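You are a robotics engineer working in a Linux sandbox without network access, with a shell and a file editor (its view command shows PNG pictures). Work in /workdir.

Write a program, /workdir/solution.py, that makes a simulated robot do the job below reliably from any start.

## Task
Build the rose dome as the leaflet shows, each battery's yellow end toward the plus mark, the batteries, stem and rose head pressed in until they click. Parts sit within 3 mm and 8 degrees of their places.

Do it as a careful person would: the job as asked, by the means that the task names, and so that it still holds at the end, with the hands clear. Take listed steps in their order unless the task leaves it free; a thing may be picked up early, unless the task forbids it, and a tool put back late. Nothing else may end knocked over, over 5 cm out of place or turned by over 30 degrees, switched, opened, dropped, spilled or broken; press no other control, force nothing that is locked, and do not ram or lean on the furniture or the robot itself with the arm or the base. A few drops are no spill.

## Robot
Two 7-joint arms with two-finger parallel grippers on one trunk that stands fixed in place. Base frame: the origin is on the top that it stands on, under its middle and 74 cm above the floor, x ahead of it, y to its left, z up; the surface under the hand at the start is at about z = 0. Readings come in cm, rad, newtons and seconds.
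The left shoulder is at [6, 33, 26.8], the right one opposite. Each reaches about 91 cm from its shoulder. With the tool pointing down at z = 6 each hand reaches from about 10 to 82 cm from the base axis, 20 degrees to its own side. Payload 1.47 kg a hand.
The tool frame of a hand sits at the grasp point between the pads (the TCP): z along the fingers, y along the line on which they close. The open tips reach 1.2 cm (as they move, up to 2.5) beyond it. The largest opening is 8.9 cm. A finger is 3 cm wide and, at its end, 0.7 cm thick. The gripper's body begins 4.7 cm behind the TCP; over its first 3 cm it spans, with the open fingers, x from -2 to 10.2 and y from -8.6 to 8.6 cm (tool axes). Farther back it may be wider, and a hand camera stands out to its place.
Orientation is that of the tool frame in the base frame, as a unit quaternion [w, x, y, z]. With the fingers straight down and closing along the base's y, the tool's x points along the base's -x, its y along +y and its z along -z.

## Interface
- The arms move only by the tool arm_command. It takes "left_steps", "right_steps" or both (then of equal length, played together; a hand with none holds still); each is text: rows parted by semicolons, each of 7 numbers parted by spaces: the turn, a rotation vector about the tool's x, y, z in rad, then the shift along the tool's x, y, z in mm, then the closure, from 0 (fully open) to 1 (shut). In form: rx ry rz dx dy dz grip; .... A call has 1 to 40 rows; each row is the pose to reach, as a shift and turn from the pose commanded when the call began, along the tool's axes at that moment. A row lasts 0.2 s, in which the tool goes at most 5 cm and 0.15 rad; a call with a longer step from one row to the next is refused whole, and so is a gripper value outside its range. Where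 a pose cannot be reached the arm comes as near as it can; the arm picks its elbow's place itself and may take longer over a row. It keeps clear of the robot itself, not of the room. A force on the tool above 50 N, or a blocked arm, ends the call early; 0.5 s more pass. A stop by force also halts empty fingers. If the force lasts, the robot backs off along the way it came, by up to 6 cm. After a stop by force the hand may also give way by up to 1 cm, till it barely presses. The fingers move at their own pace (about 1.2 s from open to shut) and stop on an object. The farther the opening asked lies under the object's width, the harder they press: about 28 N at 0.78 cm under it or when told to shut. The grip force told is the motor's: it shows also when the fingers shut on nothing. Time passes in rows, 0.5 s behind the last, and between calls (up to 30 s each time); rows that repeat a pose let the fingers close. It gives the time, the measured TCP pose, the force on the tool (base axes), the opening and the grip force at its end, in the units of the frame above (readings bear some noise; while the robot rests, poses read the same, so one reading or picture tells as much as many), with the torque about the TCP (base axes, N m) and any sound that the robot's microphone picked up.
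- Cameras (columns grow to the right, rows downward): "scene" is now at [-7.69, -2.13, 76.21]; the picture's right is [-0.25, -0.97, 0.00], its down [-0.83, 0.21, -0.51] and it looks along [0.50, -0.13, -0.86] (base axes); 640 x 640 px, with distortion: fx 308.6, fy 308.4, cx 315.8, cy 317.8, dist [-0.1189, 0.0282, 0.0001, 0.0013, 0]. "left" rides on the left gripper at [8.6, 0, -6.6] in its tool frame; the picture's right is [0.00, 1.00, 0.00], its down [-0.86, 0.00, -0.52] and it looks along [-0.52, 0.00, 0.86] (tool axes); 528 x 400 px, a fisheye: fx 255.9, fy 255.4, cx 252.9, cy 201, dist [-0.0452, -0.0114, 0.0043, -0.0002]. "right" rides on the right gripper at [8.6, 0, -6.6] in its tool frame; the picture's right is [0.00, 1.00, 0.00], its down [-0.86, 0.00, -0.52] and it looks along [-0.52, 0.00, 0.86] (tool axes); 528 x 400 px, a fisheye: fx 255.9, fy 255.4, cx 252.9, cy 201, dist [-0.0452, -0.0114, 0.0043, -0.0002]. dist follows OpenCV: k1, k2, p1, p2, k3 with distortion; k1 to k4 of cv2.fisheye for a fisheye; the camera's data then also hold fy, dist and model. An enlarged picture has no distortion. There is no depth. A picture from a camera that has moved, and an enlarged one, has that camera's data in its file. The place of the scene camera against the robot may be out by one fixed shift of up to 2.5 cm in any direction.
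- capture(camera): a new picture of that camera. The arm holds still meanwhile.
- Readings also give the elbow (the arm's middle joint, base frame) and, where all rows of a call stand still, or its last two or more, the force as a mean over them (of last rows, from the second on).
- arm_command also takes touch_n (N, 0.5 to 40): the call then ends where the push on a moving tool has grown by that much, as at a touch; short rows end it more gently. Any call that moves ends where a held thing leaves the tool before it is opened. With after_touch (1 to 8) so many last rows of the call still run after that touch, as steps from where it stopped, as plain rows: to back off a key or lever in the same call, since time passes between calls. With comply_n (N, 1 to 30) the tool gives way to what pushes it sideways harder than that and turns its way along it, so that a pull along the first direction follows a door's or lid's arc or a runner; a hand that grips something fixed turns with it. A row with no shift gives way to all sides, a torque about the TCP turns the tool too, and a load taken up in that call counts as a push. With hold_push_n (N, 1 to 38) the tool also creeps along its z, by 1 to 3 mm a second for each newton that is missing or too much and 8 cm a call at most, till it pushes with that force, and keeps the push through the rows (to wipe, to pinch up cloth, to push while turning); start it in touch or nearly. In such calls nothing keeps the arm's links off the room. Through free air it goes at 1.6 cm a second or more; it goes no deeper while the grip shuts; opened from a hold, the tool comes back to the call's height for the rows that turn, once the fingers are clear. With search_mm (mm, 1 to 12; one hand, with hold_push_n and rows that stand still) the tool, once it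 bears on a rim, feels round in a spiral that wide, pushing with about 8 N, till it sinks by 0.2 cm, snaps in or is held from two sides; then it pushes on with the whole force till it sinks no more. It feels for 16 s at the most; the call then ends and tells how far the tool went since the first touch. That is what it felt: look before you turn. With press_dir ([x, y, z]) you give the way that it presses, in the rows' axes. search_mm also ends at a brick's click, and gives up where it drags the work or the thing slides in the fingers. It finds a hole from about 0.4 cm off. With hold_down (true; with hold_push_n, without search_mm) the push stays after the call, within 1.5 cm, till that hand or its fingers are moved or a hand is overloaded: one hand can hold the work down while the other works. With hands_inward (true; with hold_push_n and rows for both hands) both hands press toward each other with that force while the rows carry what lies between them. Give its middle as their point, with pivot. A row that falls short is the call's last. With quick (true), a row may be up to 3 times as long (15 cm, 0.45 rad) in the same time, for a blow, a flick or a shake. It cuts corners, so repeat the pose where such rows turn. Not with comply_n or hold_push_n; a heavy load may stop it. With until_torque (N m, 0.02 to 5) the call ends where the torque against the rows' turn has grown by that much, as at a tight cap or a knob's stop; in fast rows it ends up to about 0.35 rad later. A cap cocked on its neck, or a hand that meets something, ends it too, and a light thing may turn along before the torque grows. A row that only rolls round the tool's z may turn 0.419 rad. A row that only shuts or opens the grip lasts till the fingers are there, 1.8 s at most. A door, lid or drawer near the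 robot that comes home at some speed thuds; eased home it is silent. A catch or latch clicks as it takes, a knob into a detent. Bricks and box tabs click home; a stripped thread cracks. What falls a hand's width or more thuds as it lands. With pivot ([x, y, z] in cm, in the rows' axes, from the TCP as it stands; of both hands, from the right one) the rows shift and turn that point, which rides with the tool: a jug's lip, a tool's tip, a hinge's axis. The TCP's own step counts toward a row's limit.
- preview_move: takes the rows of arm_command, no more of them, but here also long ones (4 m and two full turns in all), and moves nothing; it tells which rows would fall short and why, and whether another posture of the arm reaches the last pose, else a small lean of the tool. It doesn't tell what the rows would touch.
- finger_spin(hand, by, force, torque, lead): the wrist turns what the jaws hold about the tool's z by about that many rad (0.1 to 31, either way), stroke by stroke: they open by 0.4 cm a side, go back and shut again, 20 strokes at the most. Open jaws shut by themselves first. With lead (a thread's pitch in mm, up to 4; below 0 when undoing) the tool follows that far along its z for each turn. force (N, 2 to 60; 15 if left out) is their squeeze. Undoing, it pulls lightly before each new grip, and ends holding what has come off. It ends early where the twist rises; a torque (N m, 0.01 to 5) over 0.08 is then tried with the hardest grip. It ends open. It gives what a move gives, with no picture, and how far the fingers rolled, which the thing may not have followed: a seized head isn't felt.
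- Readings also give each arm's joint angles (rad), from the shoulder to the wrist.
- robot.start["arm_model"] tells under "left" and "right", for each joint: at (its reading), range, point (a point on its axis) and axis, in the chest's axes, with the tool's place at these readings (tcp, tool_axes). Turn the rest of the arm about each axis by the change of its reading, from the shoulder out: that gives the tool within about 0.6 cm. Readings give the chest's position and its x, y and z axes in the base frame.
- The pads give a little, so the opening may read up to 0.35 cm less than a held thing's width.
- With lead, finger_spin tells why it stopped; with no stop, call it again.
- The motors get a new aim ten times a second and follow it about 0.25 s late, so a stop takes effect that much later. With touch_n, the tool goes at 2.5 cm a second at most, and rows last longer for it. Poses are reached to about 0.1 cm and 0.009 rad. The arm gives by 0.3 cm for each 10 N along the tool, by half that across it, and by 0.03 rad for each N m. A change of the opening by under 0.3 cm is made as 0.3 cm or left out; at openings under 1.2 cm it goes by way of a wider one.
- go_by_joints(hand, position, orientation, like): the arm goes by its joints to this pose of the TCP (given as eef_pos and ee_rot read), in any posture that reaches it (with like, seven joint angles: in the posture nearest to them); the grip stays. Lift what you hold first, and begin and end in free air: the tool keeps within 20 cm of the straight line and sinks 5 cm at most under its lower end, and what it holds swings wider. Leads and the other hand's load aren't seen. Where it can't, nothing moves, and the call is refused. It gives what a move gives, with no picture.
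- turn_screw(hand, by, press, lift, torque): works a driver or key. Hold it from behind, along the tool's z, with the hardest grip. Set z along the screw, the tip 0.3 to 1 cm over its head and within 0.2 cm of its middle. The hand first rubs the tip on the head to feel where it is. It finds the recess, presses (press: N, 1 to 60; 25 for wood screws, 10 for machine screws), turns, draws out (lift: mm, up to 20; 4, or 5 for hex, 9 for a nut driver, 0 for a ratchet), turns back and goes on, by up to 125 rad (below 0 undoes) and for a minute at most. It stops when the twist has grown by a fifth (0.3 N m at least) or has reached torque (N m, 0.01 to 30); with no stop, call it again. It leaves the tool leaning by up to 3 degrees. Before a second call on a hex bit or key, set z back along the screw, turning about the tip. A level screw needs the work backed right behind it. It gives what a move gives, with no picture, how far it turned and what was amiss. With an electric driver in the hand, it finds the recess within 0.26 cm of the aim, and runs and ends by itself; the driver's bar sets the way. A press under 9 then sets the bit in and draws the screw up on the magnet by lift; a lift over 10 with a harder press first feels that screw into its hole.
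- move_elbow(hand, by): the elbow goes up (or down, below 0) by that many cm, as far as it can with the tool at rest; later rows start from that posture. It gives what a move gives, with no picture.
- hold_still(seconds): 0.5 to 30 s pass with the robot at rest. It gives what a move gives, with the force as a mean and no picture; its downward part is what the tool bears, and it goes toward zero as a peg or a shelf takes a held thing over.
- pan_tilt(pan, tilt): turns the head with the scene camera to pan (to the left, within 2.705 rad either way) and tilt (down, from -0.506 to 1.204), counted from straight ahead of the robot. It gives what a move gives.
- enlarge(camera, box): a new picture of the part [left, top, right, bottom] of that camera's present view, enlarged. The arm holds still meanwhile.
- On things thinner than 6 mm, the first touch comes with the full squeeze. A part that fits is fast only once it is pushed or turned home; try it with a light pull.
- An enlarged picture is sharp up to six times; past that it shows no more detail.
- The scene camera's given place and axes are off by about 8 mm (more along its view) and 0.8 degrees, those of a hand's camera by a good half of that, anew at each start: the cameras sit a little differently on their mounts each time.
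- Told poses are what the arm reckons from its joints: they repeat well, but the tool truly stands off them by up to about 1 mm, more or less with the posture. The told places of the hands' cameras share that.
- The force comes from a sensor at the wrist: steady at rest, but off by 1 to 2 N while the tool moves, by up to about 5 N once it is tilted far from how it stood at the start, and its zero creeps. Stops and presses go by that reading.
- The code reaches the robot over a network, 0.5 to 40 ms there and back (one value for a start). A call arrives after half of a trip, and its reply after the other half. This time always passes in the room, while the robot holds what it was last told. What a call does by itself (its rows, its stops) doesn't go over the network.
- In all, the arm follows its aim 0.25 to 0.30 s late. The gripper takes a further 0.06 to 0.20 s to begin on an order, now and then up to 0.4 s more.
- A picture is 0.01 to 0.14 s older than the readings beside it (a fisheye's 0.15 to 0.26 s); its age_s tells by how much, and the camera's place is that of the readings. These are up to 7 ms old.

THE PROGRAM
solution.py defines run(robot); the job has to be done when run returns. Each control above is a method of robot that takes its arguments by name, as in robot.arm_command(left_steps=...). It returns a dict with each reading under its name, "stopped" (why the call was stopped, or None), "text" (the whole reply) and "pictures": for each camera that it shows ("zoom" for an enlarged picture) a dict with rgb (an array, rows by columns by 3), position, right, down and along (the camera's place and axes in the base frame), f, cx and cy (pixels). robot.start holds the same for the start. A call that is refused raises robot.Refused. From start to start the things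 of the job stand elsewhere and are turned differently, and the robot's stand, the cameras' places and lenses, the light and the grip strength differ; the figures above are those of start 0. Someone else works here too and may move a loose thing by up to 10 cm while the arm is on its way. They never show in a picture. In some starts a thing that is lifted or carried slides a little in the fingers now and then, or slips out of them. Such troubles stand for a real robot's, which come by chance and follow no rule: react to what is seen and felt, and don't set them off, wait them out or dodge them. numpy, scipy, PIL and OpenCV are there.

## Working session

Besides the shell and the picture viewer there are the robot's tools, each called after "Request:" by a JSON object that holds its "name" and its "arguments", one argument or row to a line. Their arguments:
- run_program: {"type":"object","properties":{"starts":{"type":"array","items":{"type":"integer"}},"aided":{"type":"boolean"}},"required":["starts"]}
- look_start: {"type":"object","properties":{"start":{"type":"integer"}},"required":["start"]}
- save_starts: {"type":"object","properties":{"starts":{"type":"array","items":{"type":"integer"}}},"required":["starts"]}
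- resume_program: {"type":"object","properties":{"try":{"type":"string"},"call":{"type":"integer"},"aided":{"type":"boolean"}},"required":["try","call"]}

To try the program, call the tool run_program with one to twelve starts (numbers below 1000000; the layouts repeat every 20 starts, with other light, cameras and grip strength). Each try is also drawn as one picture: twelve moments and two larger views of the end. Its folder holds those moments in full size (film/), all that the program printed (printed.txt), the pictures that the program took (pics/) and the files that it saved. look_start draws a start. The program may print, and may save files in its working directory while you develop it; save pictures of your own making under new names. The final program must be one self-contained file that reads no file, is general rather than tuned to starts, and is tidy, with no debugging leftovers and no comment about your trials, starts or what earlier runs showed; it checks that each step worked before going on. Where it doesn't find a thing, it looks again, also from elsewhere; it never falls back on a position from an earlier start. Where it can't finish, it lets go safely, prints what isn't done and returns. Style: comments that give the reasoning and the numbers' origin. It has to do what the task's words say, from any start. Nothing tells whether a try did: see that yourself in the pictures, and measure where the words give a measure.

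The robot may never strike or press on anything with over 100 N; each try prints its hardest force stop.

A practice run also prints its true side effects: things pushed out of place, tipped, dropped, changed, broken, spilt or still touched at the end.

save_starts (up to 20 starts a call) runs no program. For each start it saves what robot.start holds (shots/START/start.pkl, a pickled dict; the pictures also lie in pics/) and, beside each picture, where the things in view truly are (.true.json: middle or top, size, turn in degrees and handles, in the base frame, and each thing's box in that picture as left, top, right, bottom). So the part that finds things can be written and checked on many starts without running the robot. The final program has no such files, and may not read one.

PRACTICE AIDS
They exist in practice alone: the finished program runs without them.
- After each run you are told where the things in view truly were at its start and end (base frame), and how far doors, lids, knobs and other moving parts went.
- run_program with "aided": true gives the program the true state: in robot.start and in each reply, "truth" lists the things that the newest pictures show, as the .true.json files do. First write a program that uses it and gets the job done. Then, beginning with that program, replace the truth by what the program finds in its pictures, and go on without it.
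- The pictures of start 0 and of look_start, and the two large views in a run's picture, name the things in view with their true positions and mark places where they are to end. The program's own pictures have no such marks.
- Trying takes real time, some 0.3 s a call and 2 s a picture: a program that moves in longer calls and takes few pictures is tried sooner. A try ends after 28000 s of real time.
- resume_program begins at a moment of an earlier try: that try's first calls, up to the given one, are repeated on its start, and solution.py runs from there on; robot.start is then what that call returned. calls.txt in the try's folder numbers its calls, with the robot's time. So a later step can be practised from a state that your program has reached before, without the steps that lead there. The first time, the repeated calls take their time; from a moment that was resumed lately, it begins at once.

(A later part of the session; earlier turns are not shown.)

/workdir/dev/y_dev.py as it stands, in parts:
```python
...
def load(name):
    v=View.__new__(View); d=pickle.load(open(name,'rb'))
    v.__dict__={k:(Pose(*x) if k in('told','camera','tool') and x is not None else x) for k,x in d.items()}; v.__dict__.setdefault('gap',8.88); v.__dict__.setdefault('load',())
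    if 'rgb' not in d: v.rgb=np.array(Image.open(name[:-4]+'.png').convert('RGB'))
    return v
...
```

```bash
cd /workdir; cat dev/a_geom.py dev/b_arm.py
```

```text
from copy import copy
from functools import cached_property, partial

import cv2
import numpy as np
from scipy import ndimage
from scipy.optimize import least_squares
from scipy.sparse.csgraph import dijkstra
from scipy.spatial.transform import Rotation

# ---------------------------------------------------------------- geometry

X, Y, UP = np.eye(3)
TURN = 2 * np.pi


class Trouble(Exception):
    """A step did not work out; the text says what was seen or felt."""


class Lost(Trouble):
    """A thing is not where it should be, and has to be looked for."""

    def __init__(self, thing, how="is gone from where it was"):
        super().__init__(f"the {thing.name} {how}")
        self.thing = thing


def unit(v):
    v = np.asarray(v, float)
    return v / (np.linalg.norm(v, axis=-1, keepdims=True) + 1e-12)


def length(v):
    return np.linalg.norm(v, axis=-1)


def rot(vector):
    return Rotation.from_rotvec(vector).as_matrix()


def rotvec(matrix):
    return Rotation.from_matrix(matrix).as_rotvec()


def heading(angle):
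    return np.stack([np.cos(angle), np.sin(angle), np.zeros_like(angle)], -1)


def bearing(v):
    return float(np.arctan2(v[1], v[0]))


def wrap(angle, period=TURN):
    return (angle + period / 2) % period - period / 2


def at_height(p, z):
    return np.array([p[0], p[1], z], float)


def between(a, b):
    """The shortest rotation that takes direction a to direction b."""
    a, b = unit(a), unit(b)
    axis = np.cross(a, b)
    if length(axis) < 1e-9:
        axis = np.cross(a, X if abs(a[0]) < 0.9 else Y) * 1e-9
    return rot(unit(axis * 1e6) * np.arctan2(length(axis), a @ b))


def axes_from(z, y):
    """Right-handed axes with the given z, and y as near the given y as can be."""
    z = unit(z)
    y = unit(y - z * (z @ y))
    return np.column_stack([np.cross(y, z), y, z])


def pointing_down(camera_side, lean=0.0):
    """Tool axes: fingers down, the camera on the side with this bearing.

    With lean > 0 the hand leans toward the camera, which then looks more level.
    """
    return axes_from(-UP, np.cross(-UP, heading(camera_side))) @ rot(-lean * Y)


class Pose:
    """A place (cm) and axes (columns); a * b chains them, a(points) maps points."""

    def __init__(self, p=(0, 0, 0), R=np.eye(3)):
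        self.p, self.R = np.array(p, float), np.array(R, float)

    def __mul__(self, other):
        return Pose(self(other.p), self.R @ other.R)

    def __call__(self, points):
        return np.asarray(points, float) @ self.R.T + self.p

    def inverse(self):
        return Pose(-self.R.T @ self.p, self.R.T)

    def shifted(self, by):
        return Pose(self.p + by, self.R)

    def turned(self, by, about):
        """Turned by this rotation vector about a point."""
        return Pose(about, rot(by)) * self.shifted(-about)

    def toward(self, other, share):
        return Pose(self.p + share * (other.p - self.p),
                    self.R @ rot(share * rotvec(self.R.T @ other.R)))

    @property
    def axis(self):
        return self.R[:, 2]

    @property
    def yaw(self):
        return bearing((between(self.axis, UP) @ self.R)[:, 0])

    @property
    def tilt(self):
        return float(np.arccos(np.clip(self.R[2, 2], -1, 1)))


def upright(p, yaw=0.0):
    return Pose(p, rot(yaw * UP))


# ---------------------------------------------------------------- the room

def cylinder(middle, radius, top, foot=-5.0):
    """Distance from points to an upright cylinder."""
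    def distance(points):
        out = np.hypot(points[..., 0] - middle[0], points[..., 1] - middle[1]) - radius
        over = np.maximum(points[..., 2] - top, foot - points[..., 2])
        return np.where((out > 0) & (over > 0), np.hypot(out, over), np.maximum(out, over))
    return distance


def block(pose, half):
    """Distance from points to a box with these half sizes about pose."""
    back = pose.inverse()

    def distance(points):
        out = np.abs(back(points)) - half
        return length(np.maximum(out, 0)) + np.minimum(out.max(-1), 0)
    return distance


def balls(spheres):
    """Distance from points to a set of spheres (rows of x, y, z, radius)."""
    low, high = (spheres[:, :3] - spheres[:, 3:]).min(0), (spheres[:, :3] + spheres[:, 3:]).max(0)

    def distance(points):
        far = np.maximum(low - points, points - high).max(-1)   # enough for points well away
        near = points[far < 12]
        square = (near ** 2).sum(1)[:, None] + (spheres[:, :3] ** 2).sum(1) - 2 * near @ spheres[:, :3].T
        far[far < 12] = (np.sqrt(np.maximum(square, 0)) - spheres[:, 3]).min(1)
        return far
    return distance


# ---------------------------------------------------------------- the arms

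FULL_GAP = 8.88      # opening at closure 0; it falls linearly to 0 at closure 1
FINGER_HALF = 1.4    # half a fingertip's width; 2 cm higher up it is 1.5


def tip_reach(gap):
    """How far the tips stand beyond the TCP: they swing on 5.5 cm links, 1.2 open, 2.5 at most."""
    return np.sqrt(5.5 ** 2 - (gap / 2 - 0.9) ** 2) - 3.0


def finger_spheres(gap):
    """Spheres (tool frame) that fill both fingers: 0.7 cm thick at the end, 1.3 cm higher up."""
    tip = tip_reach(gap)
    one = [(x, gap / 2 + 0.35, tip - 0.35, 0.35) for x in (-1.2, -0.4, 0.4, 1.2)]
    one += [(x, gap / 2 + 0.65, tip - back, 0.7) for x in (-0.9, 0.9) for back in (1.6, 2.6, 3.6)]
    one = np.array(one)
    return np.vstack([one, one * [1, -1, 1, 1]])


def body_spheres(gap):
    """Spheres (tool frame) round the knuckles, the gripper's body and the camera on its strut."""
    tip = tip_reach(gap)
    side = np.array([(0, gap / 2 + 1.6, tip - 5.0, 1.7), (0, 0.33 * gap + 4.5, tip - 7.7, 1.7),
                     (0, 3.0, -7.0, 2.8), (0, 2.0, -11.5, 3.9)])
    middle = [(0, 0, -7.0, 2.8), (0, 0, -16.5, 5.0), (9.3, 0, -7.7, 2.5), (6.0, 0, -10.5, 1.5),
              (-4.3, 0, -10.2, 2.8)]
    return np.vstack([side, side * [1, -1, 1, 1], middle])


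class Chain:
    """One arm's kinematics, for many postures at once, from the robot's own arm model."""

    def __init__(self, model, chest):
        self.at = np.array(model["at"])
        self.low, self.high = np.array(model["range"]).T
        self.points = chest(model["point"])
        self.axes = unit(np.array(model["axis"]) @ chest.R.T)
        self.tool = chest * Pose(model["tcp"], Rotation.from_matrix(
            np.array(model["tool_axes"]).T).as_matrix())
        self.cross = np.array([np.cross(np.eye(3), a) for a in self.axes])
        self.shoulder = self.points[0]

    def forward(self, q):
        """TCP places, tool axes, and each joint's point and axis, for postures q (n, 7)."""
        n = len(q)
        R, t = np.tile(np.eye(3), (n, 1, 1)), np.zeros((n, 3))
        points, axes = np.empty((n, 7, 3)), np.empty((n, 7, 3))
        sin, cos = np.sin(q - self.at), np.cos(q - self.at)
        for j, K in enumerate(self.cross):
            points[:, j], axes[:, j] = R @ self.points[j] + t, R @ self.axes[j]
            R = R @ (np.eye(3) + sin[:, j, None, None] * K + (1 - cos[:, j, None, None]) * (K @ K))
            t = points[:, j] - R @ self.points[j]
        return R @ self.tool.p + t, R @ self.tool.R, points, axes

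    def pose(self, q):
        p, R = self.forward(q[None])[:2]
        return Pose(p[0], R[0])

    def solve(self, p, R, q, rounds=25):
        """Damped least squares from postures q to poses (p, R); gives postures and which arrived."""
        q = q.copy()
        for i in range(rounds + 1):
            tcp, tool, points, axes = self.forward(q)
            # 20 cm per rad weighs turns like shifts at about a hand's length.
            error = np.hstack([(p - tcp) / 20, rotvec(R @ tool.transpose(0, 2, 1))])
            if i == rounds:
                return q, length(error) < 0.01
            J = np.concatenate([np.cross(axes, tcp[:, None] - points) / 20, axes], 2)
            gain = np.linalg.solve(J.transpose(0, 2, 1) @ J + 0.003 * np.eye(6), error[..., None])
            step = (J @ gain)[..., 0]
            step *= np.minimum(1, 0.5 / (np.abs(step).max(1, keepdims=True) + 1e-9))
            q = np.clip(q + step, self.low + 0.12, self.high - 0.12)

    def seeds(self, p):
        """Elbow-up postures that face p, with a spread of elbow swings and wrist turns."""
        face = np.sign(self.axes[0, 2]) * bearing(p - self.shoulder)
        return np.array([[face - 0.6 * swing, 0.0, swing, 1.3, wrist, 1.2, roll]
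                         for swing, wrist in ((0, 0), (0.9, 0), (-0.9, 0), (0, 1.5), (0, -1.5))
                         for roll in (-1.6, 1.6)])

    def link_spheres(self, points, axes):
        """Spheres (n, k, 4) round the upper arm (the first four), the forearm and the wrist."""
        shoulder, bend, elbow, wrist, flange = (points[:, j] for j in (1, 2, 3, 4, 6))
        along = axes[:, 4] * np.sign(((wrist - elbow) * axes[:, 4]).sum(1, keepdims=True))
        rows = [(shoulder + (bend - shoulder) * s, 7.0) for s in (0.25, 0.5, 0.75)] + [(elbow, 8.0)]
        rows += [(wrist - along * back, 6.0) for back in (30, 22, 15, 8, 0)]
        rows += [((wrist + flange) / 2, 6.0), (flange, 4.5)]
        return np.stack([np.column_stack([c, np.full(len(c), r)]) for c, r in rows], 1)


def placed(p, R, spheres):
    """Spheres given in a frame, for n poses (p, R) of that frame: (n, k, 4)."""
    centres = spheres[:, :3] @ R.transpose(0, 2, 1) + p[:, None]
    return np.concatenate([centres, np.broadcast_to(spheres[:, 3:], (*centres.shape[:2], 1))], 2)


def room_left(spheres, obstacles):
    """The least free room (n,) between each set of spheres (n, k, 4) and the obstacles."""
    least = np.full(len(spheres), 50.0)
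    for distance in obstacles:
        least = np.minimum(least, (distance(spheres[..., :3]) - spheres[..., 3]).min(1))
    return least


class Hand:
    """One arm with its gripper and camera: plans moves clear of the room and carries them out."""

    def __init__(self, cell, name):
        self.cell, self.robot, self.name = cell, cell.robot, name
        start = cell.robot.start
        chest = Pose(start["chest position"], np.array(start["chest axes"]).T)
        self.chain = Chain(start["arm_model"][name], chest)
        self.aim = self.pose          # the commanded pose, from which rows count
        self.closure = 0.0
        self.part = None              # what it holds,
        self.held = None              # and that part's pose in the tool frame
        self.mount = Pose()           # the camera's true pose in its told frame
        self.lens = View(start["pictures"][name])
        self.camera = self.pose.inverse() * self.lens.told   # as told, in the tool frame

    def reading(self, what):
        return self.cell.last[f"{self.name}_{what}"]

    @property
    def pose(self):
        w, x, y, z = self.reading("ee_rot")
        return Pose(self.reading("eef_pos"), Rotation.from_quat([x, y, z, w]).as_matrix())

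    @property
    def q(self):
        return np.array(self.reading("joint angles"))

    @property
    def gap(self):
        return self.reading("finger_gap")

    @property
    def force(self):
        return np.array(self.reading("wrist_force"))

    def grips(self, part):
        """Whether the fingers press on something of this part's width."""
        return part.widths[0] < self.gap < part.widths[1] and self.reading("finger_force") > 0.7

    @property
    def other(self):
        return next(hand for hand in self.cell.hands if hand is not self)

    @property
    def load(self):
        """Spheres round what is held, in the tool frame."""
        return self.part.spheres(self.held) if self.part else np.zeros((0, 4))

    # ---- planning

    def spheres(self):
        """Spheres round the arm from the shoulder out, with the margin that the robot keeps between arms."""
        p, R, points, axes = self.chain.forward(self.q[None])
        tool = np.vstack([body_spheres(self.gap), finger_spheres(self.gap)[::3], self.load])
        arm = np.vstack([[*self.chain.shoulder, 7.5], self.chain.link_spheres(points, axes)[0]])
        return np.vstack([arm + [0, 0, 0, 6.0], placed(p, R, tool)[0] + [0, 0, 0, 1.0]])

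    def room(self, q, gap, ignore=(), other=True, fingers=True):
        """Free room in cm round the arm, and what it holds, in each of the postures q."""
        p, R, points, axes = self.chain.forward(q)
        links = self.chain.link_spheres(points, axes)
        tool = placed(p, R, np.vstack([body_spheres(gap)] + [finger_spheres(gap), self.load] * fingers))
        around = self.cell.obstacles(ignore) + [self.other.column(), balls(self.other.spheres()[:None if other else 1])]
        far = np.concatenate([links[:, 5:], tool], 1)
        to_upper_arm = length(far[:, 2:, None, :3] - links[:, None, :3, :3]) - far[:, 2:, None, 3] - 6.5
        return np.minimum.reduce([room_left(links[:, :5], around), to_upper_arm.min((1, 2)),
                                  room_left(far, around + [self.column()])])

    def column(self):
        """The arm's own foot and shoulder: 6.5 cm in radius, 7 cm higher than the joint."""
        return cylinder(self.chain.shoulder, 6.5, self.chain.shoulder[2] + 7)

    def postures(self, ways, gap, touched=None, other=True, need=0.8):
        """For each way (a list of poses gone through in straight lines): cost and first posture.

        The cost is infinite where no posture follows the way with the needed room to spare.
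        It prefers room, joints far from their ends, a plain elbow and a short trip.
        touched: the way ends with the fingers at these things, which then don't count.
        """
        chain = self.chain
        seeds = [np.vstack([chain.seeds(way[0].p), self.q]) for way in ways]
        q, owner = np.vstack(seeds), np.repeat(np.arange(len(ways)), len(seeds[0]))
        room, edge, first = np.full(len(q), 50.0), np.full(len(q), 9.0), q
        for k in range(len(ways[0])):
            p, R = np.array([way[k].p for way in ways]), np.array([way[k].R for way in ways])
            before = q
            q, ok = chain.solve(p[owner], R[owner], q, 10 if k else 25)
            if k:
                ok &= np.abs(q - before).max(1) < 1.0
            else:
                first = q
            q, first, owner, room, edge = q[ok], first[ok], owner[ok], room[ok], edge[ok]
            if not len(q):
                break
            at_work = touched is not None and k == len(ways[0]) - 1
            # Steps in between count too: a thing as thin as the stem fits between two poses.
            for share in (1,) if at_work or not k else (1 / 3, 2 / 3, 1):
                room = np.minimum(room, self.room(before[ok] + share * (q - before[ok]), gap,
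                                                  touched if at_work else (), other, not at_work))
            edge = np.minimum(edge, np.minimum(q - chain.low, chain.high - q).min(1))
        cost = (0.6 * np.maximum(0, 4 - room) + 5 * np.maximum(0, 0.45 - edge)
                + 0.5 * np.abs(first[:, 2]) + 0.3 * np.abs(first[:, 4])
                + 1.5 * np.maximum(0, 0.5 - np.abs(first[:, 5]))
                + 0.15 * length((first - self.q) * [1, 1, 1, 1, 1, 1, 0.6]))
        cost[room < need] = np.inf
        costs, best = np.full(len(ways), np.inf), np.zeros((len(ways), 7))
        for i in np.argsort(-cost):
            costs[owner[i]], best[owner[i]] = cost[i], first[i]
        return costs, best

    def route(self, goal):
        """Postures to pass on the way to the posture goal, joined by straight joint moves."""
        start, chain = self.q, self.chain
        ends = self.room(np.array([start, goal]), self.gap)
        # A heavy part hangs from its knob: tilted, it would turn in the fingers.
        plumb = self.held.axis if self.part and self.part.heavy else None

        def free(a, b):
            q = np.linspace(a, b, int(np.abs(b - a).max() / 0.04) + 2)
            p, R = chain.forward(q)[:2]
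            # 2.5 cm of room on the way; near an end that has less, as much as it has.
            need = np.minimum.reduce([np.full(len(q), 2.5)] + [
                room - 0.3 + 4 * np.abs(q - end).max(1) for room, end in zip(ends, (start, goal))])
            level = plumb is None or (R[:, 2] @ plumb).min() > np.cos(0.2)
            return level and bool((self.room(q, self.gap) >= need).all())

        if free(start, goal):
            return [goal]
        # Stations: each end raised, and postures in between raised and drawn in at random.
        random = np.random.default_rng(0)
        lifts = np.array([6.0, 14.0, 24.0])
        share = np.concatenate([np.zeros(3), np.ones(3), random.uniform(0, 1, 70)])
        q = start + share[:, None] * (goal - start)
        q[6:] += random.normal(0, 0.35, (70, 7)) * [1, 0.3, 0.5, 0.3, 0.3, 0.3, 1]
        p, R = chain.forward(q)[:2]
        p[:, 2] += np.concatenate([lifts, lifts, random.uniform(0, 28, 70)])
        if plumb is not None:
            R = np.array([between(r @ plumb, UP) @ r for r in R])
        q, ok = chain.solve(p, R, q)
        q = q[ok & (self.room(q, self.gap) > 2.5)]
        nodes = np.vstack([start, goal, q])
        span = length((nodes[:, None] - nodes) * [1.5, 1.5, 1, 1, 0.6, 0.6, 0.4]) + 0.3
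        checked = set()
        for _ in range(400):   # shortest path first; an edge is only checked when it is used
            reach, before = dijkstra(span, indices=1, return_predecessors=True)
            if not np.isfinite(reach[0]):
                break
            path = [0]
            while path[-1] != 1:
                path.append(before[path[-1]])
            for a, b in zip(path, path[1:]):
                if (a, b) not in checked and not free(nodes[a], nodes[b]):
                    span[a, b] = span[b, a] = np.inf
                    break
                checked.add((a, b))
            else:
                return list(nodes[path[1:]])
        return None

    # ---- moving

    def travel(self, pose, posture):
        """Go by joints through free air to pose, in this posture. False if no way is found."""
        route = self.route(posture)
        if route is None:
            return False
        legs = []
        for a, b in zip([self.q] + route, route):
            # Legs that stay near their chord leave the robot no reason to pick its own detour.
            for n in range(1, 9):
                p = self.chain.forward(np.linspace(a, b, 2 * n + 1))[0]
                if (length(p[1::2] - (p[:-1:2] + p[2::2]) / 2).max() < 8
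                        and (np.minimum(p[:-1:2, 2], p[2::2, 2]) - p[1::2, 2]).max() < 2.5):
                    break
            legs += list(np.linspace(a, b, n + 1)[1:])
        for q in legs:
            if not self.leg(pose if q is legs[-1] else self.chain.pose(q), q):
                return False
        return True

    def leg(self, pose, posture):
        x, y, z, w = Rotation.from_matrix(pose.R).as_quat()
        try:
            self.cell.note(self.robot.go_by_joints(
                hand=self.name, position=[float(v) for v in pose.p],
                orientation=[float(v) for v in (w, x, y, z)], like=[float(v) for v in posture]))
        except self.robot.Refused:
            log("refused", self.name, self.pose.p, pose.p, self.q, posture)   #D
            # The tool can still be led along the same way in rows, unless the wrist has to flip.
            if np.abs(posture - self.q)[[2, 4]].max() > 1.5:
                return False
            way = [self.chain.pose(q) for q in np.linspace(self.q, posture, 13)[1:-1]]
            return self.follow(way + [pose], step=4.0) is None
        arrived = not self.cell.last["stopped"] and length(self.pose.p - pose.p) < 0.6
        if not arrived: log("TRAVEL STOPPED", self.name, self.cell.last["stopped"], self.pose.p, pose.p)   #D
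        self.aim = pose if arrived else self.pose
        return arrived

    def go(self, ways, extra=0.0, **how):
        """Travel to the start of the best of these ways; gives its number, or None."""
        costs, postures = self.postures(ways, self.gap, **how)
        costs = costs + extra
        for i in np.argsort(costs)[:4]:
            if np.isfinite(costs[i]) and self.travel(ways[i][0], postures[i]):
                return i
        return None

    def send(self, poses, **options):
        """One call with these poses as its rows; gives why it stopped early, or None."""
        steps = [self.aim.inverse() * pose for pose in poses]
        rows = [" ".join(f"{v:.4f}" for v in (*rotvec(s.R), *(10 * s.p), self.closure)) for s in steps]
        self.cell.note(self.robot.arm_command(**{f"{self.name}_steps": ";".join(rows)}, **options))
        stopped = self.cell.last["stopped"]
        if stopped and "as much as was asked" not in stopped: log("STOP", self.pose.p, poses[-1].p, self.q, self.room(self.q[None], self.gap), stopped)   #D
        # After a stop or a push, the robot counts from where the tool is.
        self.aim = self.pose if stopped or "hold_push_n" in options else poses[-1]
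        return stopped

    def follow(self, way, step=2.5, **options):
        """Move through these poses, at most step cm a row; gives why it stopped early, or None."""
        poses = []
        for a, b in zip([self.aim] + way, way):
            turn = length(rotvec(a.R.T @ b.R))
            n = int(np.ceil(max(length(b.p - a.p) / step, turn / 0.12, 1)))
            poses += [a.toward(b, i / n) for i in range(1, n + 1)]
        for i in range(0, len(poses), 40):
            stopped = self.send(poses[i:i + 40], **options)
            if stopped:
                return stopped
            if length(self.pose.p - self.aim.p) > 0.6:
                log("SHORT", self.pose.p, self.aim.p, self.q, self.room(self.q[None], self.gap), self.force, [l for l in self.cell.last["text"].split("\n") if not l.startswith(("left_","right_","chest","head"))])   #D
                self.aim = self.pose   # the robot has given up the pose that it could not reach
                return "the pose is out of reach"
        return None

    def glide(self, *way, **options):
        """Move through free air, where nothing should stop the hand."""
        stopped = self.follow(list(way), **options)
        if stopped:
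            raise Trouble(f"the {self.name} hand was stopped on its way: {stopped}")

    def align(self, point, target):
        """Bring a point of the tool frame right over target: left to itself, the arm lands up to 1 mm aside."""
        for _ in range(3):
            miss = (target - self.pose(point)) * [1, 1, 0]
            log("  miss", miss)   #D
            if length(miss) < 0.035:
                break
            self.glide(self.aim.shifted(miss))

    def set_gap(self, gap):
        self.closure = float(np.clip(1 - gap / FULL_GAP, 0, 1))
        self.send([self.aim])

    # ---- looking

    def screen(self):
        """What hides things from the camera: the fingers at their opening, and the load."""
        return self.gap, np.zeros((0, 4)) if self.part and self.part.clear else self.load

    def shot(self, points, margin):
        """An enlarged picture of these points and what lies within margin cm of them."""
        # A picture is up to 0.26 s older than its readings, so the arm has to have come to rest.
        self.cell.note(self.robot.hold_still(seconds=0.5))
        tool, points = self.pose, np.atleast_2d(points)
        camera = tool * self.camera * self.mount
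        pixels = self.lens.pixels(points, camera)
        rims = self.lens.focal[0] * np.arctan(margin / length(points - camera.p))[:, None]
        low, high = (pixels - rims).min(0), (pixels + rims).max(0)
        # Six times is the most that an enlargement gains.
        half = np.clip((high - low).max() / 2, self.lens.size[0] / 12, self.lens.size[1] / 2)
        middle = np.clip((low + high) / 2, half, self.lens.size - half)
        box = [int(v) for v in (*(middle - half), *(middle + half))]
        picture = self.robot.enlarge(camera=self.name, box=box)["pictures"]["zoom"]
        return View(picture, self.mount, tool, *self.screen())

    def vantage(self, tool, points):
        """The pose tool, moved to or from its camera's side till the most of the points show."""
        view = copy(self.lens)
        view.gap, view.load = self.screen()

        def merit(pose):
            view.tool, view.camera = pose, pose * self.camera
            return view.shows(points).mean() - 0.012 * length(pose.p - tool.p)
        side = heading(bearing(tool.R[:, 0]))
        return max((tool.shifted(by * side) for by in np.arange(-12, 12.1, 2)), key=merit)
```

```bash
cd /workdir; cat dev/c_cam.py dev/d_parts.py
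```

```text
# ---------------------------------------------------------------- pictures

class View:
    """A picture with its camera: maps points of the base frame to pixels and back."""

    def __init__(self, picture, mount=Pose(), tool=None, gap=FULL_GAP, load=()):
        self.rgb, self.tool, self.gap, self.load = picture["rgb"], tool, gap, load
        axes = np.column_stack([picture[k] for k in ("right", "down", "along")])
        self.told = Pose(picture["position"], Rotation.from_matrix(axes).as_matrix())
        self.camera = self.told * mount
        self.focal = np.array([picture["f"], picture.get("fy", picture["f"])])
        self.centre = np.array([picture["cx"], picture["cy"]])
        self.model, self.dist = picture.get("model"), picture.get("dist")
        self.size = np.array(self.rgb.shape[1::-1])

    def pixels(self, points, camera=None):
        c = (camera or self.camera).inverse()(points)
        flat = c[..., :2] / np.maximum(c[..., 2:], 1e-3)
        k = self.dist
        if self.model == "fisheye":
            angle = np.arctan2(length(c[..., :2]), c[..., 2])
            flat = unit(c[..., :2]) * (angle * np.polyval([*k[::-1], 1], angle ** 2))[..., None]
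        elif k is not None:
            a, b, r2 = flat[..., 0], flat[..., 1], np.minimum((flat ** 2).sum(-1), 4)
            s = np.polyval([k[4], k[1], k[0], 1], r2)
            flat = np.stack([a * s + 2 * k[2] * a * b + k[3] * (r2 + 2 * a * a),
                             b * s + k[2] * (r2 + 2 * b * b) + 2 * k[3] * a * b], -1)
        return flat * self.focal + self.centre

    def rays(self, pixels):
        """Directions through these pixels; for enlarged pictures, which have no distortion."""
        flat = (np.asarray(pixels, float) - self.centre) / self.focal
        return unit(np.concatenate([flat, np.ones_like(flat[..., :1])], -1)) @ self.camera.R.T

    @cached_property
    def shades(self):
        """Log of the colours, so that a step between two colours is the same in any light."""
        return np.log(cv2.GaussianBlur(self.rgb.astype(np.float32), (0, 0), 1.0) + 10)

    def scale(self, point):
        """Pixels per cm at this point."""
        return self.focal[0] / max(self.camera.axis @ (point - self.camera.p), 5.0)

    def shows(self, points):
        """Which points lie in the picture and not behind the camera's own fingers or their load."""
        pixels = self.pixels(points)
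        seen = ((pixels > 3) & (pixels < self.size - 4)).all(-1)
        if self.tool is not None:
            back, tip = self.tool.inverse(), tip_reach(self.gap)
            eye = back(self.camera.p)
            way = back(points) - eye + 1e-9
            for side in (1, -1):
                corners = np.array([[-FINGER_HALF, side * (self.gap / 2 - 0.04), -9],
                                    [FINGER_HALF, side * (self.gap / 2 + 1.3), tip + 0.1]])
                hits = (corners[:, None] - eye) / way.reshape(-1, 3)
                enter, leave = hits.min(0).max(1), hits.max(0).min(1)
                seen &= ~((enter < leave) & (enter < 1.03)).reshape(seen.shape)
            for *middle, radius in self.load:
                share = np.clip(way @ (middle - eye) / (way ** 2).sum(-1), 0, 1)
                seen &= length(eye + share[..., None] * way - middle) > radius
        return seen


def sample(image, pixels):
    pixels = np.asarray(pixels, np.float32)
    return cv2.remap(image, pixels[..., 0], pixels[..., 1], cv2.INTER_LINEAR,
                     borderMode=cv2.BORDER_REPLICATE)


# ---------------------------------------------------------------- fitting outlines

# An outline is a function from the eye's place, in the thing's own frame, to rows of 12
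# numbers: a point on a visible edge, the edge's direction, the way out of the shape, and
# a cue, weights on log red, green and blue whose sum is higher inside than outside.
DARK = np.array([-0.33, -0.33, -0.33])
BRIGHT = -DARK
YELLOW = np.array([0.4, 0.4, -0.8])
GREEN = np.array([-1.0, 0.8, -0.2])
RED = np.array([0.8, -0.9, -0.1])
WOOD = np.array([1.6, -1.0, -0.8])
PAPER = np.array([-2.0, 0.0, 2.0])
ANY = np.zeros(3)   # any change of colour


def edge_rows(points, along, out, cue):
    return np.hstack([np.broadcast_to(a, np.shape(points)) for a in (points, along, out, cue)])


def rim(z, radius, cue, eye=None, side=1, middle=(0, 0), n=40):
    """A level circle; with eye only its near half (side 1) or far half (side -1)."""
    out = heading(np.arange(n) * TURN / n)
    if eye is not None:
        out = out[side * (out @ eye - radius) > 0.1 * length(eye[:2])]
    return edge_rows(at_height(middle, z) + radius * out, np.cross(UP, out), out, cue)


def stroke(a, b, out, cue, n=10):
    """A straight edge from a to b."""
    a, b = np.array(a, float), np.array(b, float)
    return edge_rows(a + np.linspace(0.08, 0.92, n)[:, None] * (b - a), unit(b - a), out, cue)


def flanks(low, high, radius, cue, eye, n=10):
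    """The two straight sides of an upright cylinder; none when it is seen end on."""
    if length(eye[:2]) < max(1.5 * radius, 0.15 * abs(eye[2])):
        return np.zeros((0, 12))
    spread = np.arccos(radius / length(eye[:2]))
    outs = heading(bearing(eye) + np.array([spread, -spread]))
    return np.vstack([stroke(radius * out + low * UP, radius * out + high * UP, out, cue, n)
                      for out in outs])


def turned(pose, rows):
    """Rows given in the frame pose."""
    return np.hstack([pose(rows[:, :3]), rows[:, 3:6] @ pose.R.T, rows[:, 6:9] @ pose.R.T, rows[:, 9:]])


def moved(pose, outline):
    """The outline of a thing that has this pose."""
    return lambda eye: turned(pose, outline(pose.inverse()(eye)))


def all_round(outline):
    """The points of an outline, seen from above and from four sides."""
    return np.vstack([outline(100 * UP + 60 * way)[:, :3] for way in (X, Y, -X, -Y)])


def in_picture(view, pose, outline):
    """The outline's visible rows, with their pixels and outward normals in the picture."""
    rows = outline(pose.inverse()(view.camera.p))
    rows = rows[view.shows(pose(rows[:, :3]))]
    pixels = view.pixels(pose(rows[:, :3]))
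    along, out = (view.pixels(pose(rows[:, :3] + 0.01 * rows[:, k:k + 3])) - pixels for k in (3, 6))
    normals = unit(along)[:, ::-1] * [1, -1]
    return rows, pixels, normals * np.sign((normals * out).sum(1, keepdims=True))


def contrast(steps, cues):
    """How well colour steps (inside minus outside; last axis) agree with their cues."""
    return np.where(cues.any(-1), (steps * cues).sum(-1), length(steps) * 0.58)


def find_edges(view, pose, outline, reach):
    """For each outline point the best edge within reach cm, across the outline.

    Gives the points, the edges' pixels, their normals and their weights (0: no edge).
    """
    rows, pixels, normals = in_picture(view, pose, outline)
    if not len(rows):
        return rows[:, :3], pixels, normals, np.zeros(0)
    span = max(reach * view.scale(pose.p), 3.5)
    pitch = max(0.5, span / 30)
    across = np.arange(-span - 3 * pitch, span + 3 * pitch, pitch)
    grid = pixels[:, None] + across[:, None] * normals[:, None]
    sideways = normals[:, None, ::-1] * [1, -1]
    profile = sum(sample(view.shades, grid + s * sideways) for s in (-1.5, 0, 1.5)) / 3
    blur = max(1.0, pitch)
    # Scaled so that a sharp edge gives about the size of its step.
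    steps = -ndimage.gaussian_filter1d(profile, blur / pitch, axis=1, order=1) * (3 + 2 * blur) / pitch
    strength = contrast(steps, rows[:, None, 9:])
    peaks = (strength[:, 1:-1] >= strength[:, :-2]) & (strength[:, 1:-1] > strength[:, 2:])
    merit = np.sqrt(np.maximum(strength[:, 1:-1], 0)) * peaks * np.exp(-(across[1:-1] / span) ** 2)
    best, each = merit.argmax(1) + 1, np.arange(len(rows))
    left, top, right = (strength[each, best + k] for k in (-1, 0, 1))
    offset = across[best] + pitch * np.clip((left - right) / (2 * (left - 2 * top + right) - 1e-9), -1, 1)
    weights = np.clip((top - 0.05) / 0.12, 0, 1) * (merit.max(1) > 0)
    return rows[:, :3], pixels + offset[:, None] * normals, normals, weights


def beside(view, pose, edges, camera=None):
    """How far (cm) an outline's points lie beside the edges that were found for them."""
    points, pixels, normals, _ = edges
    return ((view.pixels(pose(points), camera) - pixels) * normals).sum(1) / view.scale(pose.p)


def solve_edges(misses, weights, spread, tolerance, start):
    """Robust Gauss-Newton: the numbers, expected within spread of 0, that make misses small."""
    x = start.copy()
    for _ in range(4):
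        miss = misses(x)
        J = np.column_stack([(misses(x + 1e-4 * e) - miss) / 1e-4 for e in np.eye(len(x))])
        # Neighbouring edge points err together, so each counts as a quarter of a measurement.
        w = weights / (1 + (miss / tolerance) ** 2) ** 2 / (2 * tolerance) ** 2
        x -= np.linalg.solve(J.T @ (J * w[:, None]) + np.diag(spread ** -2.0),
                             J.T @ (w * miss) + x / spread ** 2)
    return x


def fit(views, outline, guess, spread, reach=0.3, frame=np.eye(3)):
    """Move the pose guess till the outline lies on the edges in all views.

    spread: how far the guess may be off along (cm) and about (rad) the axes of frame.
    Gives the pose and the share of the outline that has an edge on it.
    """
    def posed(x):
        return Pose(guess.p + frame @ x[:3], rot(frame @ x[3:]) @ guess.R)

    def misses(x):
        return np.concatenate([beside(view, posed(x), edges) for view, edges in zip(views, found)])

    x, finest = np.zeros(6), 1.0 / min(view.scale(guess.p) for view in views)
    for share in (1, 0.7, 0.45, 0.3, 0.2, 0.2):
        found = [find_edges(view, posed(x), outline, reach * share) for view in views]
        weights = np.concatenate([f[3] for f in found])
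        if weights.sum() < 6:
            return guess, 0.0
        x = solve_edges(misses, weights, np.array(spread, float), max(reach * share / 3, finest), x)
    return posed(x), float(np.mean(weights * (np.abs(misses(x)) < max(0.035, 1.5 * finest))))


def search(view, outline, guesses, reach, level=UP):
    """Slide each guess across the picture by up to reach cm; gives the best pose and its score.

    The shift is made in the plane at right angles to level.
    """
    scale = view.scale(guesses[0].p)
    shrink = max(1.0, reach * scale / 40, scale / 30)
    image = cv2.GaussianBlur(view.shades, (0, 0), 0.6 * shrink)
    n = int(reach * scale / shrink) + 1
    shifts = np.mgrid[-n:n + 1, -n:n + 1].reshape(2, -1).T * shrink
    shifts = shifts[length(shifts) <= reach * scale + shrink]
    best = guesses[0], 0.0
    for guess in guesses:
        rows, pixels, normals = in_picture(view, guess, outline)
        if len(rows) < 8:
            continue
        grid, side = pixels[:, None] + shifts, 1.5 * shrink * normals[:, None]
        strength = contrast(sample(image, grid - side) - sample(image, grid + side), rows[:, None, 9:])
        score = np.tanh(strength / 0.25).mean(0)
        if score.max() > best[1]:
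            anchor = guess(rows[:, :3].mean(0))
            ray = view.rays(view.pixels(anchor) + shifts[score.argmax()])
            reached = view.camera.p + ray * (level @ (anchor - view.camera.p)) / (level @ ray)
            best = guess.shifted(reached - anchor), float(score.max())
    return best


def scan(view, rows, yaws, middle, radius, pitch):
    """Try an outline, as seen from above, at every place of the table near middle and at each yaw.

    Gives the best few poses with their scores (0 to 1).
    """
    n, margin = int(radius / pitch), int(length(rows[:, :2]).max() / pitch) + 3
    grid = at_height(middle, 0) + pitch * np.mgrid[-n - margin:n + margin + 1, -n - margin:n + margin + 1,
                                                   0:1][..., 0].transpose(1, 2, 0)
    image = cv2.GaussianBlur(view.shades, (0, 0), max(0.01, 0.5 * pitch * view.scale(at_height(middle, 0)) - 1))
    # The picture is laid flat once for each height and cue, so that trying all places is a shift.
    kinds, kind = np.unique(np.column_stack([np.round(2 * rows[:, 2]) / 2, rows[:, 9:]]), axis=0, return_inverse=True)
    flat = [sample(image @ np.float32(k[1:] / 0.3), view.pixels(grid + k[0] * UP)) for k in kinds]
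    scores = np.zeros((len(yaws), 2 * n + 1, 2 * n + 1), np.float32)
    for score, yaw in zip(scores, yaws):
        at = turned(upright([0, 0, 0], yaw), rows)
        inside, outside = (np.rint(at[:, :2] / pitch + s * at[:, 6:8]).astype(int) + margin for s in (-1.1, 1.1))
        for k, (a, b), (c, d) in zip(kind.ravel(), inside, outside):
            step = flat[k][a:a + 2 * n + 1, b:b + 2 * n + 1] - flat[k][c:c + 2 * n + 1, d:d + 2 * n + 1]
            score += np.clip(step, -1, 1, out=step)
    places = grid[margin:-margin, margin:-margin]
    best = scores.max(0) / len(rows) * view.shows(places + rows[:, 2].max() * UP)
    found = []
    for _ in range(6):
        i, j = np.unravel_index(best.argmax(), best.shape)
        found.append((upright(places[i, j], yaws[scores[:, i, j].argmax()]), float(best[i, j])))
        best[length(places - places[i, j]) < 1.5 + 0.3 * margin * pitch] = 0
    return found


def crossing(eyes, points, guess):
    """Where the lines from the eyes through these points meet; guess settles what they leave open."""
    across = [np.eye(3) - np.outer(way, way) for way in unit(np.array(points) - eyes)]
    weak = 0.001 * np.eye(3)
    return np.linalg.solve(sum(across) + weak, sum(a @ eye for a, eye in zip(across, eyes)) + weak @ guess)


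def locate(views, outline, guesses, reach, spread):
    """Find an outline within reach cm of one of the guesses in each view, then fit it in all."""
    found = [search(view, outline, guesses, reach) for view in views]
    best = max(found, key=lambda f: f[1])[0]
    middle = best.R @ outline(100 * UP)[:, :3].mean(0)
    points = [pose.p + middle for pose, _ in found]
    met = crossing([view.camera.p for view in views], points, best.p + middle) - middle
    if spread[2] > 0.1 and length(met - best.p) < 3 * spread[2] + 0.3:
        best = Pose(met, best.R)
    return fit(views, outline, best, spread)


def calibrate(views, found, guess, tool):
    """The camera's true pose in its told frame; gives that mount and the thing's pose.

    All views but the last show one thing that stands on the table near the pose guess, the last
    one shows the hand's own fingertips with the tool at tool. found: their edges in each view.
    """
    def unpack(x):
        return Pose(x[:3], rot(x[3:6])), upright(at_height(guess.p, 0) + x[6:9], guess.yaw + x[9])

    def misses(x):
        mount, pose = unpack(x)
        return np.concatenate([beside(view, tool if view is views[-1] else pose, edges, view.told * mount)
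                               for view, edges in zip(views, found)])

    # A mount is off by about 5 mm and half a degree; the arm knows the table's height to 1 mm.
    spread = np.array([0.5, 0.5, 0.5, 0.01, 0.01, 0.01, 2, 2, 0.03, 0.2])
    # The arm's own errors don't enter the view of the fingertips, so that counts for much more.
    weights = np.concatenate([edges[3] for edges in found[:-1]] + [25 * found[-1][3]])
    x = np.zeros(10)
    for tolerance in (1.0, 0.3, 0.1):
        x = solve_edges(misses, weights, spread, tolerance, x)
    return unpack(x)


# ---------------------------------------------------------------- the parts' outlines

# Sizes are in cm, measured on the parts with the calibrated hand cameras. Each part's frame
# has its origin in the middle of its foot and z up, as it stands in the finished dome.
DECK, POST_TOP, POST_R = 2.4, 6.4, 0.675   # base: its deck and the post in the middle
PLINTH_R, PLINTH_TOP = 7.37, 1.6           # its marble foot, on which the dome stands
MARK_X, MARK_R = 3.41, 1.065               # the plus mark lies toward +x, the minus toward -x
CRADLE_Y, CRADLE_Z = 2.9, 2.63             # the floors of the two battery cradles
CELL_R, CELL_HALF = 0.72, 2.47             # battery; its yellow end lies toward +x
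STEM_R, PIN_R, STEM_LENGTH = 0.29, 0.33, 7.7
HUB_R, HUB_HOLE = 0.65, 0.35               # the tubes of the leaves and of the rose head
DOME_R, KNOB_R, KNOB_TOP, FLANGE = 6.05, 1.07, 20.8, 18.0
BOW_R = 1.49                               # the ring in the middle of the bow
BLOOM_Z, BLOOM_R = 4.2, 2.5                # the rose head's red ball
LEAFLET_BACK, LEAFLET_TOP = 14.3, 26.5     # its top edge, from its lower one


def base_outline(eye):
    rows = [rim(DECK, MARK_R, YELLOW, middle=(MARK_X, 0)), rim(DECK, MARK_R, GREEN, middle=(-MARK_X, 0)),
            rim(POST_TOP, POST_R, DARK, eye, -1, n=24), flanks(DECK + 0.5, POST_TOP, POST_R, DARK, eye)]
    for y in (CRADLE_Y, -CRADLE_Y):
        for side in (1, -1):
            z = DECK if side * (eye[1] - y) > 0 else CRADLE_Z
            edge = y + side * 0.675
            rows.append(stroke((-1.3, edge, z), (1.3, edge, z), side * Y, DARK, 6))
    return np.vstack(rows)


def upright_battery(eye):
    """With its yellow end up; the colour changes 1 cm from the middle."""
    rows = [flanks(-CELL_HALF, 1.0, CELL_R, GREEN, eye), flanks(1.0, CELL_HALF, CELL_R, YELLOW, eye, 6)]
    for z, radius, out, cue in ((1.0, CELL_R, -1, YELLOW - GREEN), (-CELL_HALF, CELL_R - 0.04, -1, GREEN),
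                                (CELL_HALF, CELL_R - 0.04, 1, YELLOW)):
        face_shows = z != 1.0 and out * (eye[2] - z) > 0   # the end faces are green
        edge = rim(z, radius, GREEN if face_shows else cue, at_height(eye, 0), -1 if face_shows else 1, n=16)
        edge[:, 6:9] = out * UP
        rows.append(edge)
    return np.vstack(rows)


battery_outline = moved(Pose(CELL_R * UP, rot(np.pi / 2 * Y)), upright_battery)


def mouth(z, way, radius, hole, cue, eye):
    """The open end of a tube at height z, facing up (way 1) or down: its hole, its lit face and its silhouette."""
    face_shows = way * (eye[2] - z) > 0
    edge = rim(z, radius, cue, eye, -1 if face_shows else 1, n=24)
    edge[:, 8] = way
    if way * (eye[2] - z) < 0.2 * length(eye[:2]):
        return edge
    return np.vstack([rim(z, hole, DARK, n=24), rim(z, radius, BRIGHT, eye, 1, n=24), edge])


def tube(height, radius, hole, cue, eye):
    """A short upright tube, seen from any side."""
    # Through a wide hole one sees the edge of its far end against what lies behind.
    near, far = (height, 0) if eye[2] > height / 2 else (0, height)
    through = rim(far, hole, -cue, n=24)
    sights = through[:, :3] + (eye - through[:, :3]) * (near - far) / (eye[2] - far)
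    return np.vstack([mouth(height, 1, radius, hole, cue, eye), mouth(0, -1, radius, hole, cue, eye),
                      through[length(sights[:, :2]) < hole - 0.15]])


def moss_outline(eye):
    """The cover's outer edge: all that shows of it when the rose stands over its collar."""
    return np.vstack([rim(2.35, 5.0, GREEN, eye, -1), rim(0, 5.22, GREEN, eye, 1)])


def cover_outline(eye):
    return np.vstack([mouth(4.0, 1, 1.21, 0.75, -YELLOW, eye), moss_outline(eye)])


def post_outline(eye):
    """The post's top, as it shows inside the cover's collar."""
    return np.vstack([rim(POST_TOP, 0.43, DARK, n=24), rim(POST_TOP, POST_R - 0.04, BRIGHT, n=24)])


def ring_outline(eye):
    """The face that shows, with the lamps if that is the top. Seen edge on, light and shade may be any way round."""
    top, edge_on = eye[2] > 0.55, abs(eye[2]) < 0.5 * length(eye[:2])
    rows = [rim(1.1 * top, 2.2, ANY if edge_on else BRIGHT, n=32), rim(1.1 * top, 1.3, ANY if edge_on else DARK, n=24)]
    rows += [rim(1.1, 0.185, YELLOW, middle=1.755 * heading(k * TURN / 8), n=6) for k in range(8) if top]
    if edge_on:
        rows += [rim(1.1 - 1.1 * top, 2.2, ANY, eye, 1, n=32), flanks(0, 1.1, 2.2, ANY, eye, 4)]
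    return np.vstack(rows)


def stem_outline(eye):
    return np.vstack([flanks(2.6, STEM_LENGTH - 0.2, STEM_R, GREEN, eye, 20),
                      rim(STEM_LENGTH - 0.05, STEM_R - 0.04, GREEN, eye, -1, n=16),
                      rim(2.0, HUB_R, GREEN, eye, -1, n=16), rim(1.6, HUB_R, GREEN, eye, 1, n=16)])


def shaft_outline(low, top, eye):
    """The bare end of the stem in the build, where it has all colours behind it."""
    return np.vstack([flanks(low, top - 0.1, STEM_R, ANY, eye, 14), rim(top - 0.05, STEM_R - 0.04, ANY, eye, -1, n=24)])


def stem_foot_outline(eye):
    """What shows of the stem below the fingers that hold it: its collar and the pin under that."""
    collar = rim(1.6, HUB_R, GREEN, eye, 1, n=48)
    return np.vstack([flanks(0.1, 1.0, PIN_R, GREEN, eye), rim(0.02, PIN_R, GREEN, eye, 1, n=24), collar[abs(collar[:, :3] @ unit(np.cross(eye, UP))) > PIN_R]])


def blades(corners, count, cue):
    """So many like leaves round the z axis; corners: one leaf's edge, anticlockwise."""
    rows = []
    for k in range(count):
        edge = np.transpose(corners) @ rot(k * TURN / count * UP).T
        rows += [stroke(a, b, unit(np.cross(b - a, UP)), cue, 2) for a, b in zip(edge, edge[1:])]
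    return np.vstack(rows)


def leaves_outline(height, count, corners):
    edges = blades(corners, count, GREEN)
    return lambda eye: np.vstack([edges, tube(height, HUB_R, HUB_HOLE, GREEN, eye), flanks(0, 0.8, HUB_R, GREEN, eye, 4)])


pair_outline = leaves_outline(1.8, 2, [[0.89, 1.44, 2.23, 3.02, 3.81, 4.68, 3.81, 3.02, 2.23, 1.44, 0.89],
                                       [-0.53, -0.88, -1.08, -0.99, -0.62, 0.0, 0.9, 1.27, 1.44, 1.14, 0.68],
                                       [0.86, 1.25, 1.6, 1.51, 1.65, 1.5, 1.62, 1.71, 1.5, 1.12, 0.99]])
trio_outline = leaves_outline(1.8, 3, [[0.8, 1.15, 1.65, 2.15, 2.65, 3.21, 2.65, 2.15, 1.65, 1.15, 0.8],
                                       [-0.21, -0.41, -0.58, -0.61, -0.47, -0.07, 0.71, 0.97, 0.98, 0.71, 0.38],
                                       [0.85, 1.19, 1.39, 1.38, 1.47, 1.25, 1.51, 1.48, 1.41, 1.13, 0.91]])
star_outline = leaves_outline(1.2, 5, [[0.89, 1.25, 1.61, 1.91, 1.61, 1.25, 0.89],
                                       [-0.34, -0.39, -0.27, 0.0, 0.27, 0.39, 0.34],
                                       [1.03, 1.12, 1.08, 1.02, 1.08, 1.12, 1.03]])
TAILS = turned(Pose(R=rot(np.radians(-50) * UP)), blades(
    [[1.6, 2.8, 3.7, 4.63, 4.62, 3.7, 2.8, 1.6], [-0.46, -0.59, -0.67, -0.75, 1.08, 0.84, 0.61, 0.33],
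     [0.55, 0.53, 0.35, 0.16, 0.16, 0.35, 0.53, 0.55]], 2, RED))


def bow_outline(eye):
    """Its ring and two flat tails; the loops, along x, look different from every side."""
    return np.vstack([tube(1.39, BOW_R, 1.16, RED, eye), TAILS])


def socket_outline(eye):
    """The green tube under the rose head, seen from any side."""
    rows = [flanks(0, 1.1, HUB_R - 0.02, GREEN, eye), rim(0, HUB_R - 0.02, GREEN, eye, 1 if eye[2] > 0 else -1, n=24)]
    if eye[2] < -0.3 * length(eye[:2]):
        rows.append(rim(0, HUB_HOLE, DARK, n=12))
    return np.vstack(rows)


def past_post(rows, eye, radius, top):
    """The rows that an upright post on the axis does not hide."""
    way = eye - rows[:, :3]
    sights = rows[:, :3] + np.linspace(0, 1, 8)[:, None, None] * way * (top - rows[:, 2:3]) / way[:, 2:]
    return rows[length(sights[..., :2]).min(0) > radius + 0.08]


def knob_outline(eye):
    """The gold knob on the dome, and its flange."""
    flange = np.vstack([rim(FLANGE, 1.7, YELLOW, eye, -1, n=48), rim(FLANGE - 0.4, 1.7, YELLOW, eye, 1, n=48)])
    return np.vstack([past_post(flange, eye, KNOB_R, KNOB_TOP), rim(KNOB_TOP - 0.05, 0.95, YELLOW, eye, -1, n=32),
                      flanks(KNOB_TOP - 1.1, KNOB_TOP - 0.4, KNOB_R, YELLOW, eye, 4)])


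def band_outline(eye):
    """The dome's glass hardly shows; the gold band round its foot does."""
    return np.vstack([rim(0, DOME_R - 0.05, YELLOW + DARK, eye, 1, n=64), rim(0.35, DOME_R, YELLOW + DARK, eye, -1, n=64)])


def near_arc(z, radius, cue, half, eye):
    """A level circle up to the angle half on either side of the eye; the dome's glass blurs the rest."""
    rows = rim(z, radius, cue, n=72)
    return rows[rows[:, 6:9] @ heading(bearing(eye)) > np.cos(half)]


plinth_outline = partial(near_arc, PLINTH_TOP, PLINTH_R, PAPER, 1.2)
dome_foot_outline = partial(near_arc, 0, DOME_R - 0.06, DARK, 0.9)   # on the marble its band is a dark line


def tips_outline(gap):
    """The ends and outer edges of the hand's own fingers, in the tool frame."""
    tip, outer = tip_reach(gap), gap / 2 + 0.73
    rows = np.vstack([stroke((FINGER_HALF, outer - 0.4, tip), (FINGER_HALF, outer, tip), UP, DARK, 8),
                      stroke((FINGER_HALF, outer, tip), (FINGER_HALF, outer, tip - 1.5), Y, DARK, 8)])
    return lambda eye: np.vstack([rows, rows * ([1, -1, 1] * 3 + [1] * 3)])


def slab_outline(half_x, half_y, top):
    corners = [(half_x, -half_y, top), (half_x, half_y, top), (-half_x, half_y, top), (-half_x, -half_y, top)]
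    corners = np.array(corners + corners[:1])
    edges = np.vstack([stroke(a, b, unit(np.cross(b - a, UP)), WOOD, 14) for a, b in zip(corners, corners[1:])])
    return lambda eye: edges


def leaflet_outline(eye):
    """Its sloping face: the lower edge runs along y through the origin, the top lies toward +x."""
    foot, top = np.array([0, 21, 0.1]), np.array([0.55 * LEAFLET_BACK, 21, 0.55 * LEAFLET_TOP])
    flip = np.array([1, -1, 1])
    return np.vstack([stroke(foot, foot * flip, -X, PAPER, 24), stroke(foot, top, Y, PAPER, 14),
                      stroke(foot * flip, top * flip, -Y, PAPER, 14)])
```

```bash
cd /workdir; cat /tmp/room.py; ls shots | head -50; ls shots/8 shots/8/*; python3 -c "
import json,glob
f=glob.glob('shots/8/**/*scene*.true.json',recursive=True)[0]
d=json.load(open(f)); print(type(d), list(d)[:10] if isinstance(d,dict) else len(d)); print(str(d)[:1500])"
```

```text
import sys,glob,pickle,json
sys.path.insert(0,'/workdir/dev')
from lib import *
ims=[]
for n in range(20):
    fs=glob.glob(f'/workdir/shots/{n}/**/*scene*.true.json',recursive=True)
    if not fs: continue
    T=json.load(open(fs[0])); T=T if isinstance(T,list) else list(T.values())[0]
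    g=lambda k:[t.get('centre',t.get('middle')) for t in T if k in t['name']]
    ys=[t.get('centre',t.get('middle')) for t in T if not any(k in t['name'] for k in('foam','leaflet'))]
    L=g('leaflet')[0]
    print(n,'leaflet',L[:2],'foam',[(f[0],round(f[1]-L[1],1)) for f in g('foam')],'parts y-L %.0f..%.0f'%(min(p[1] for p in ys)-L[1],max(p[1] for p in ys)-L[1]), 'far',[(p[0],round(p[1]-L[1])) for p in ys if p[0]>54 and abs(p[1]-L[1])>33])
    if n in(8,14,13):
        v=View(pickle.load(open(f'/workdir/shots/{n}/start.pkl','rb'))['pictures']['scene'])
        G=np.mgrid[90:-20:-.2,110:-110:-.2,0:1][...,0].transpose(1,2,0)+[0,L[1],0]
        im=sample(v.rgb,v.pixels(G)).copy()
        for y in range(-100,101,20): cv2.line(im,((110-y)*5,0),((110-y)*5,550),(255,0,255),1); cv2.putText(im,str(y),((110-y)*5+2,540),0,.5,(255,0,0),2)
        for x in range(0,81,20): cv2.line(im,(0,(90-x)*5),(1100,(90-x)*5),(255,0,255),1)
        ims.append(im)
Image.fromarray(np.vstack(ims)).save('/tmp/m.png')
0
1
10
11
12
13
14
15
16
17
18
19
2
3
4
5
6
7
8
9
shots/8/start.pkl

shots/8:
pics
start.pkl

shots/8/pics:
000_left.json
000_left.png
000_left.true.json
000_right.json
000_right.png
000_right.true.json
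000_scene.json
000_scene.png
000_scene.true.json
<class 'dict'> ['time_s', 'things']
{'time_s': 0.0, 'things': [{'name': 'marble dome base', 'centre': [37.1, 5.6, 3.2], 'size': [14.8, 14.8, 6.4], 'yaw': 0.0, 'tilt': 0, 'foot_top_z': [0.0, 6.4], 'box': [273, 283, 322, 327]}, {'name': 'moss cover', 'centre': [15.7, -17.6, 2.0], 'size': [10.5, 10.5, 4.0], 'yaw': 173.0, 'tilt': 0, 'foot_top_z': [0.0, 4.0], 'box': [362, 353, 401, 392]}, {'name': 'light ring', 'centre': [31.1, 31.8, 0.6], 'size': [4.6, 4.6, 1.1], 'yaw': -12.0, 'tilt': 0, 'foot_top_z': [0.0, 1.1], 'box': [202, 315, 217, 331]}, {'name': 'large leaf pair', 'centre': [28.6, 39.5, 0.9], 'size': [9.2, 3.0, 1.9], 'yaw': -180.0, 'tilt': 0, 'foot_top_z': [0.0, 1.9], 'box': [177, 315, 187, 343]}, {'name': 'small leaf trio', 'centre': [50.3, 33.0, 1.9], 'size': [5.1, 5.5, 1.8], 'yaw': 12.0, 'tilt': 0, 'foot_top_z': [1.0, 2.8], 'box': [206, 262, 223, 275]}, {'name': 'sepal star', 'centre': [28.0, 19.5, 0.6], 'size': [3.5, 3.6, 1.2], 'yaw': -150.0, 'tilt': 0, 'foot_top_z': [0.0, 1.2], 'box': [243, 325, 254, 336]}, {'name': 'clear dome', 'centre': [47.0, -32.9, 10.4], 'size': [12.1, 12.1, 20.8], 'yaw': 84.0, 'tilt': 0, 'foot_top_z': [0.0, 20.8], 'box': [398, 230, 452, 295]}, {'name': 'satin bow', 'centre': [30.9, -27.7, 1.4], 'size': [9.5, 8.0, 2.7], 'yaw': -34.0, 'tilt': 0, 'foot_top_z': [0.0, 2.7], 'box': [394, 307, 425, 336]}, {'name': 'battery', 'centre': [22.7, -2.4, 0.7], 'size': [4.9, 1.4, 1.5], 'yaw': 111.0, 'tilt': 0, 'foot_top_z': [0.0, 1.5], 'box': [316, 344, 333, 354]}, {'name': 'battery', 'centre': 
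```

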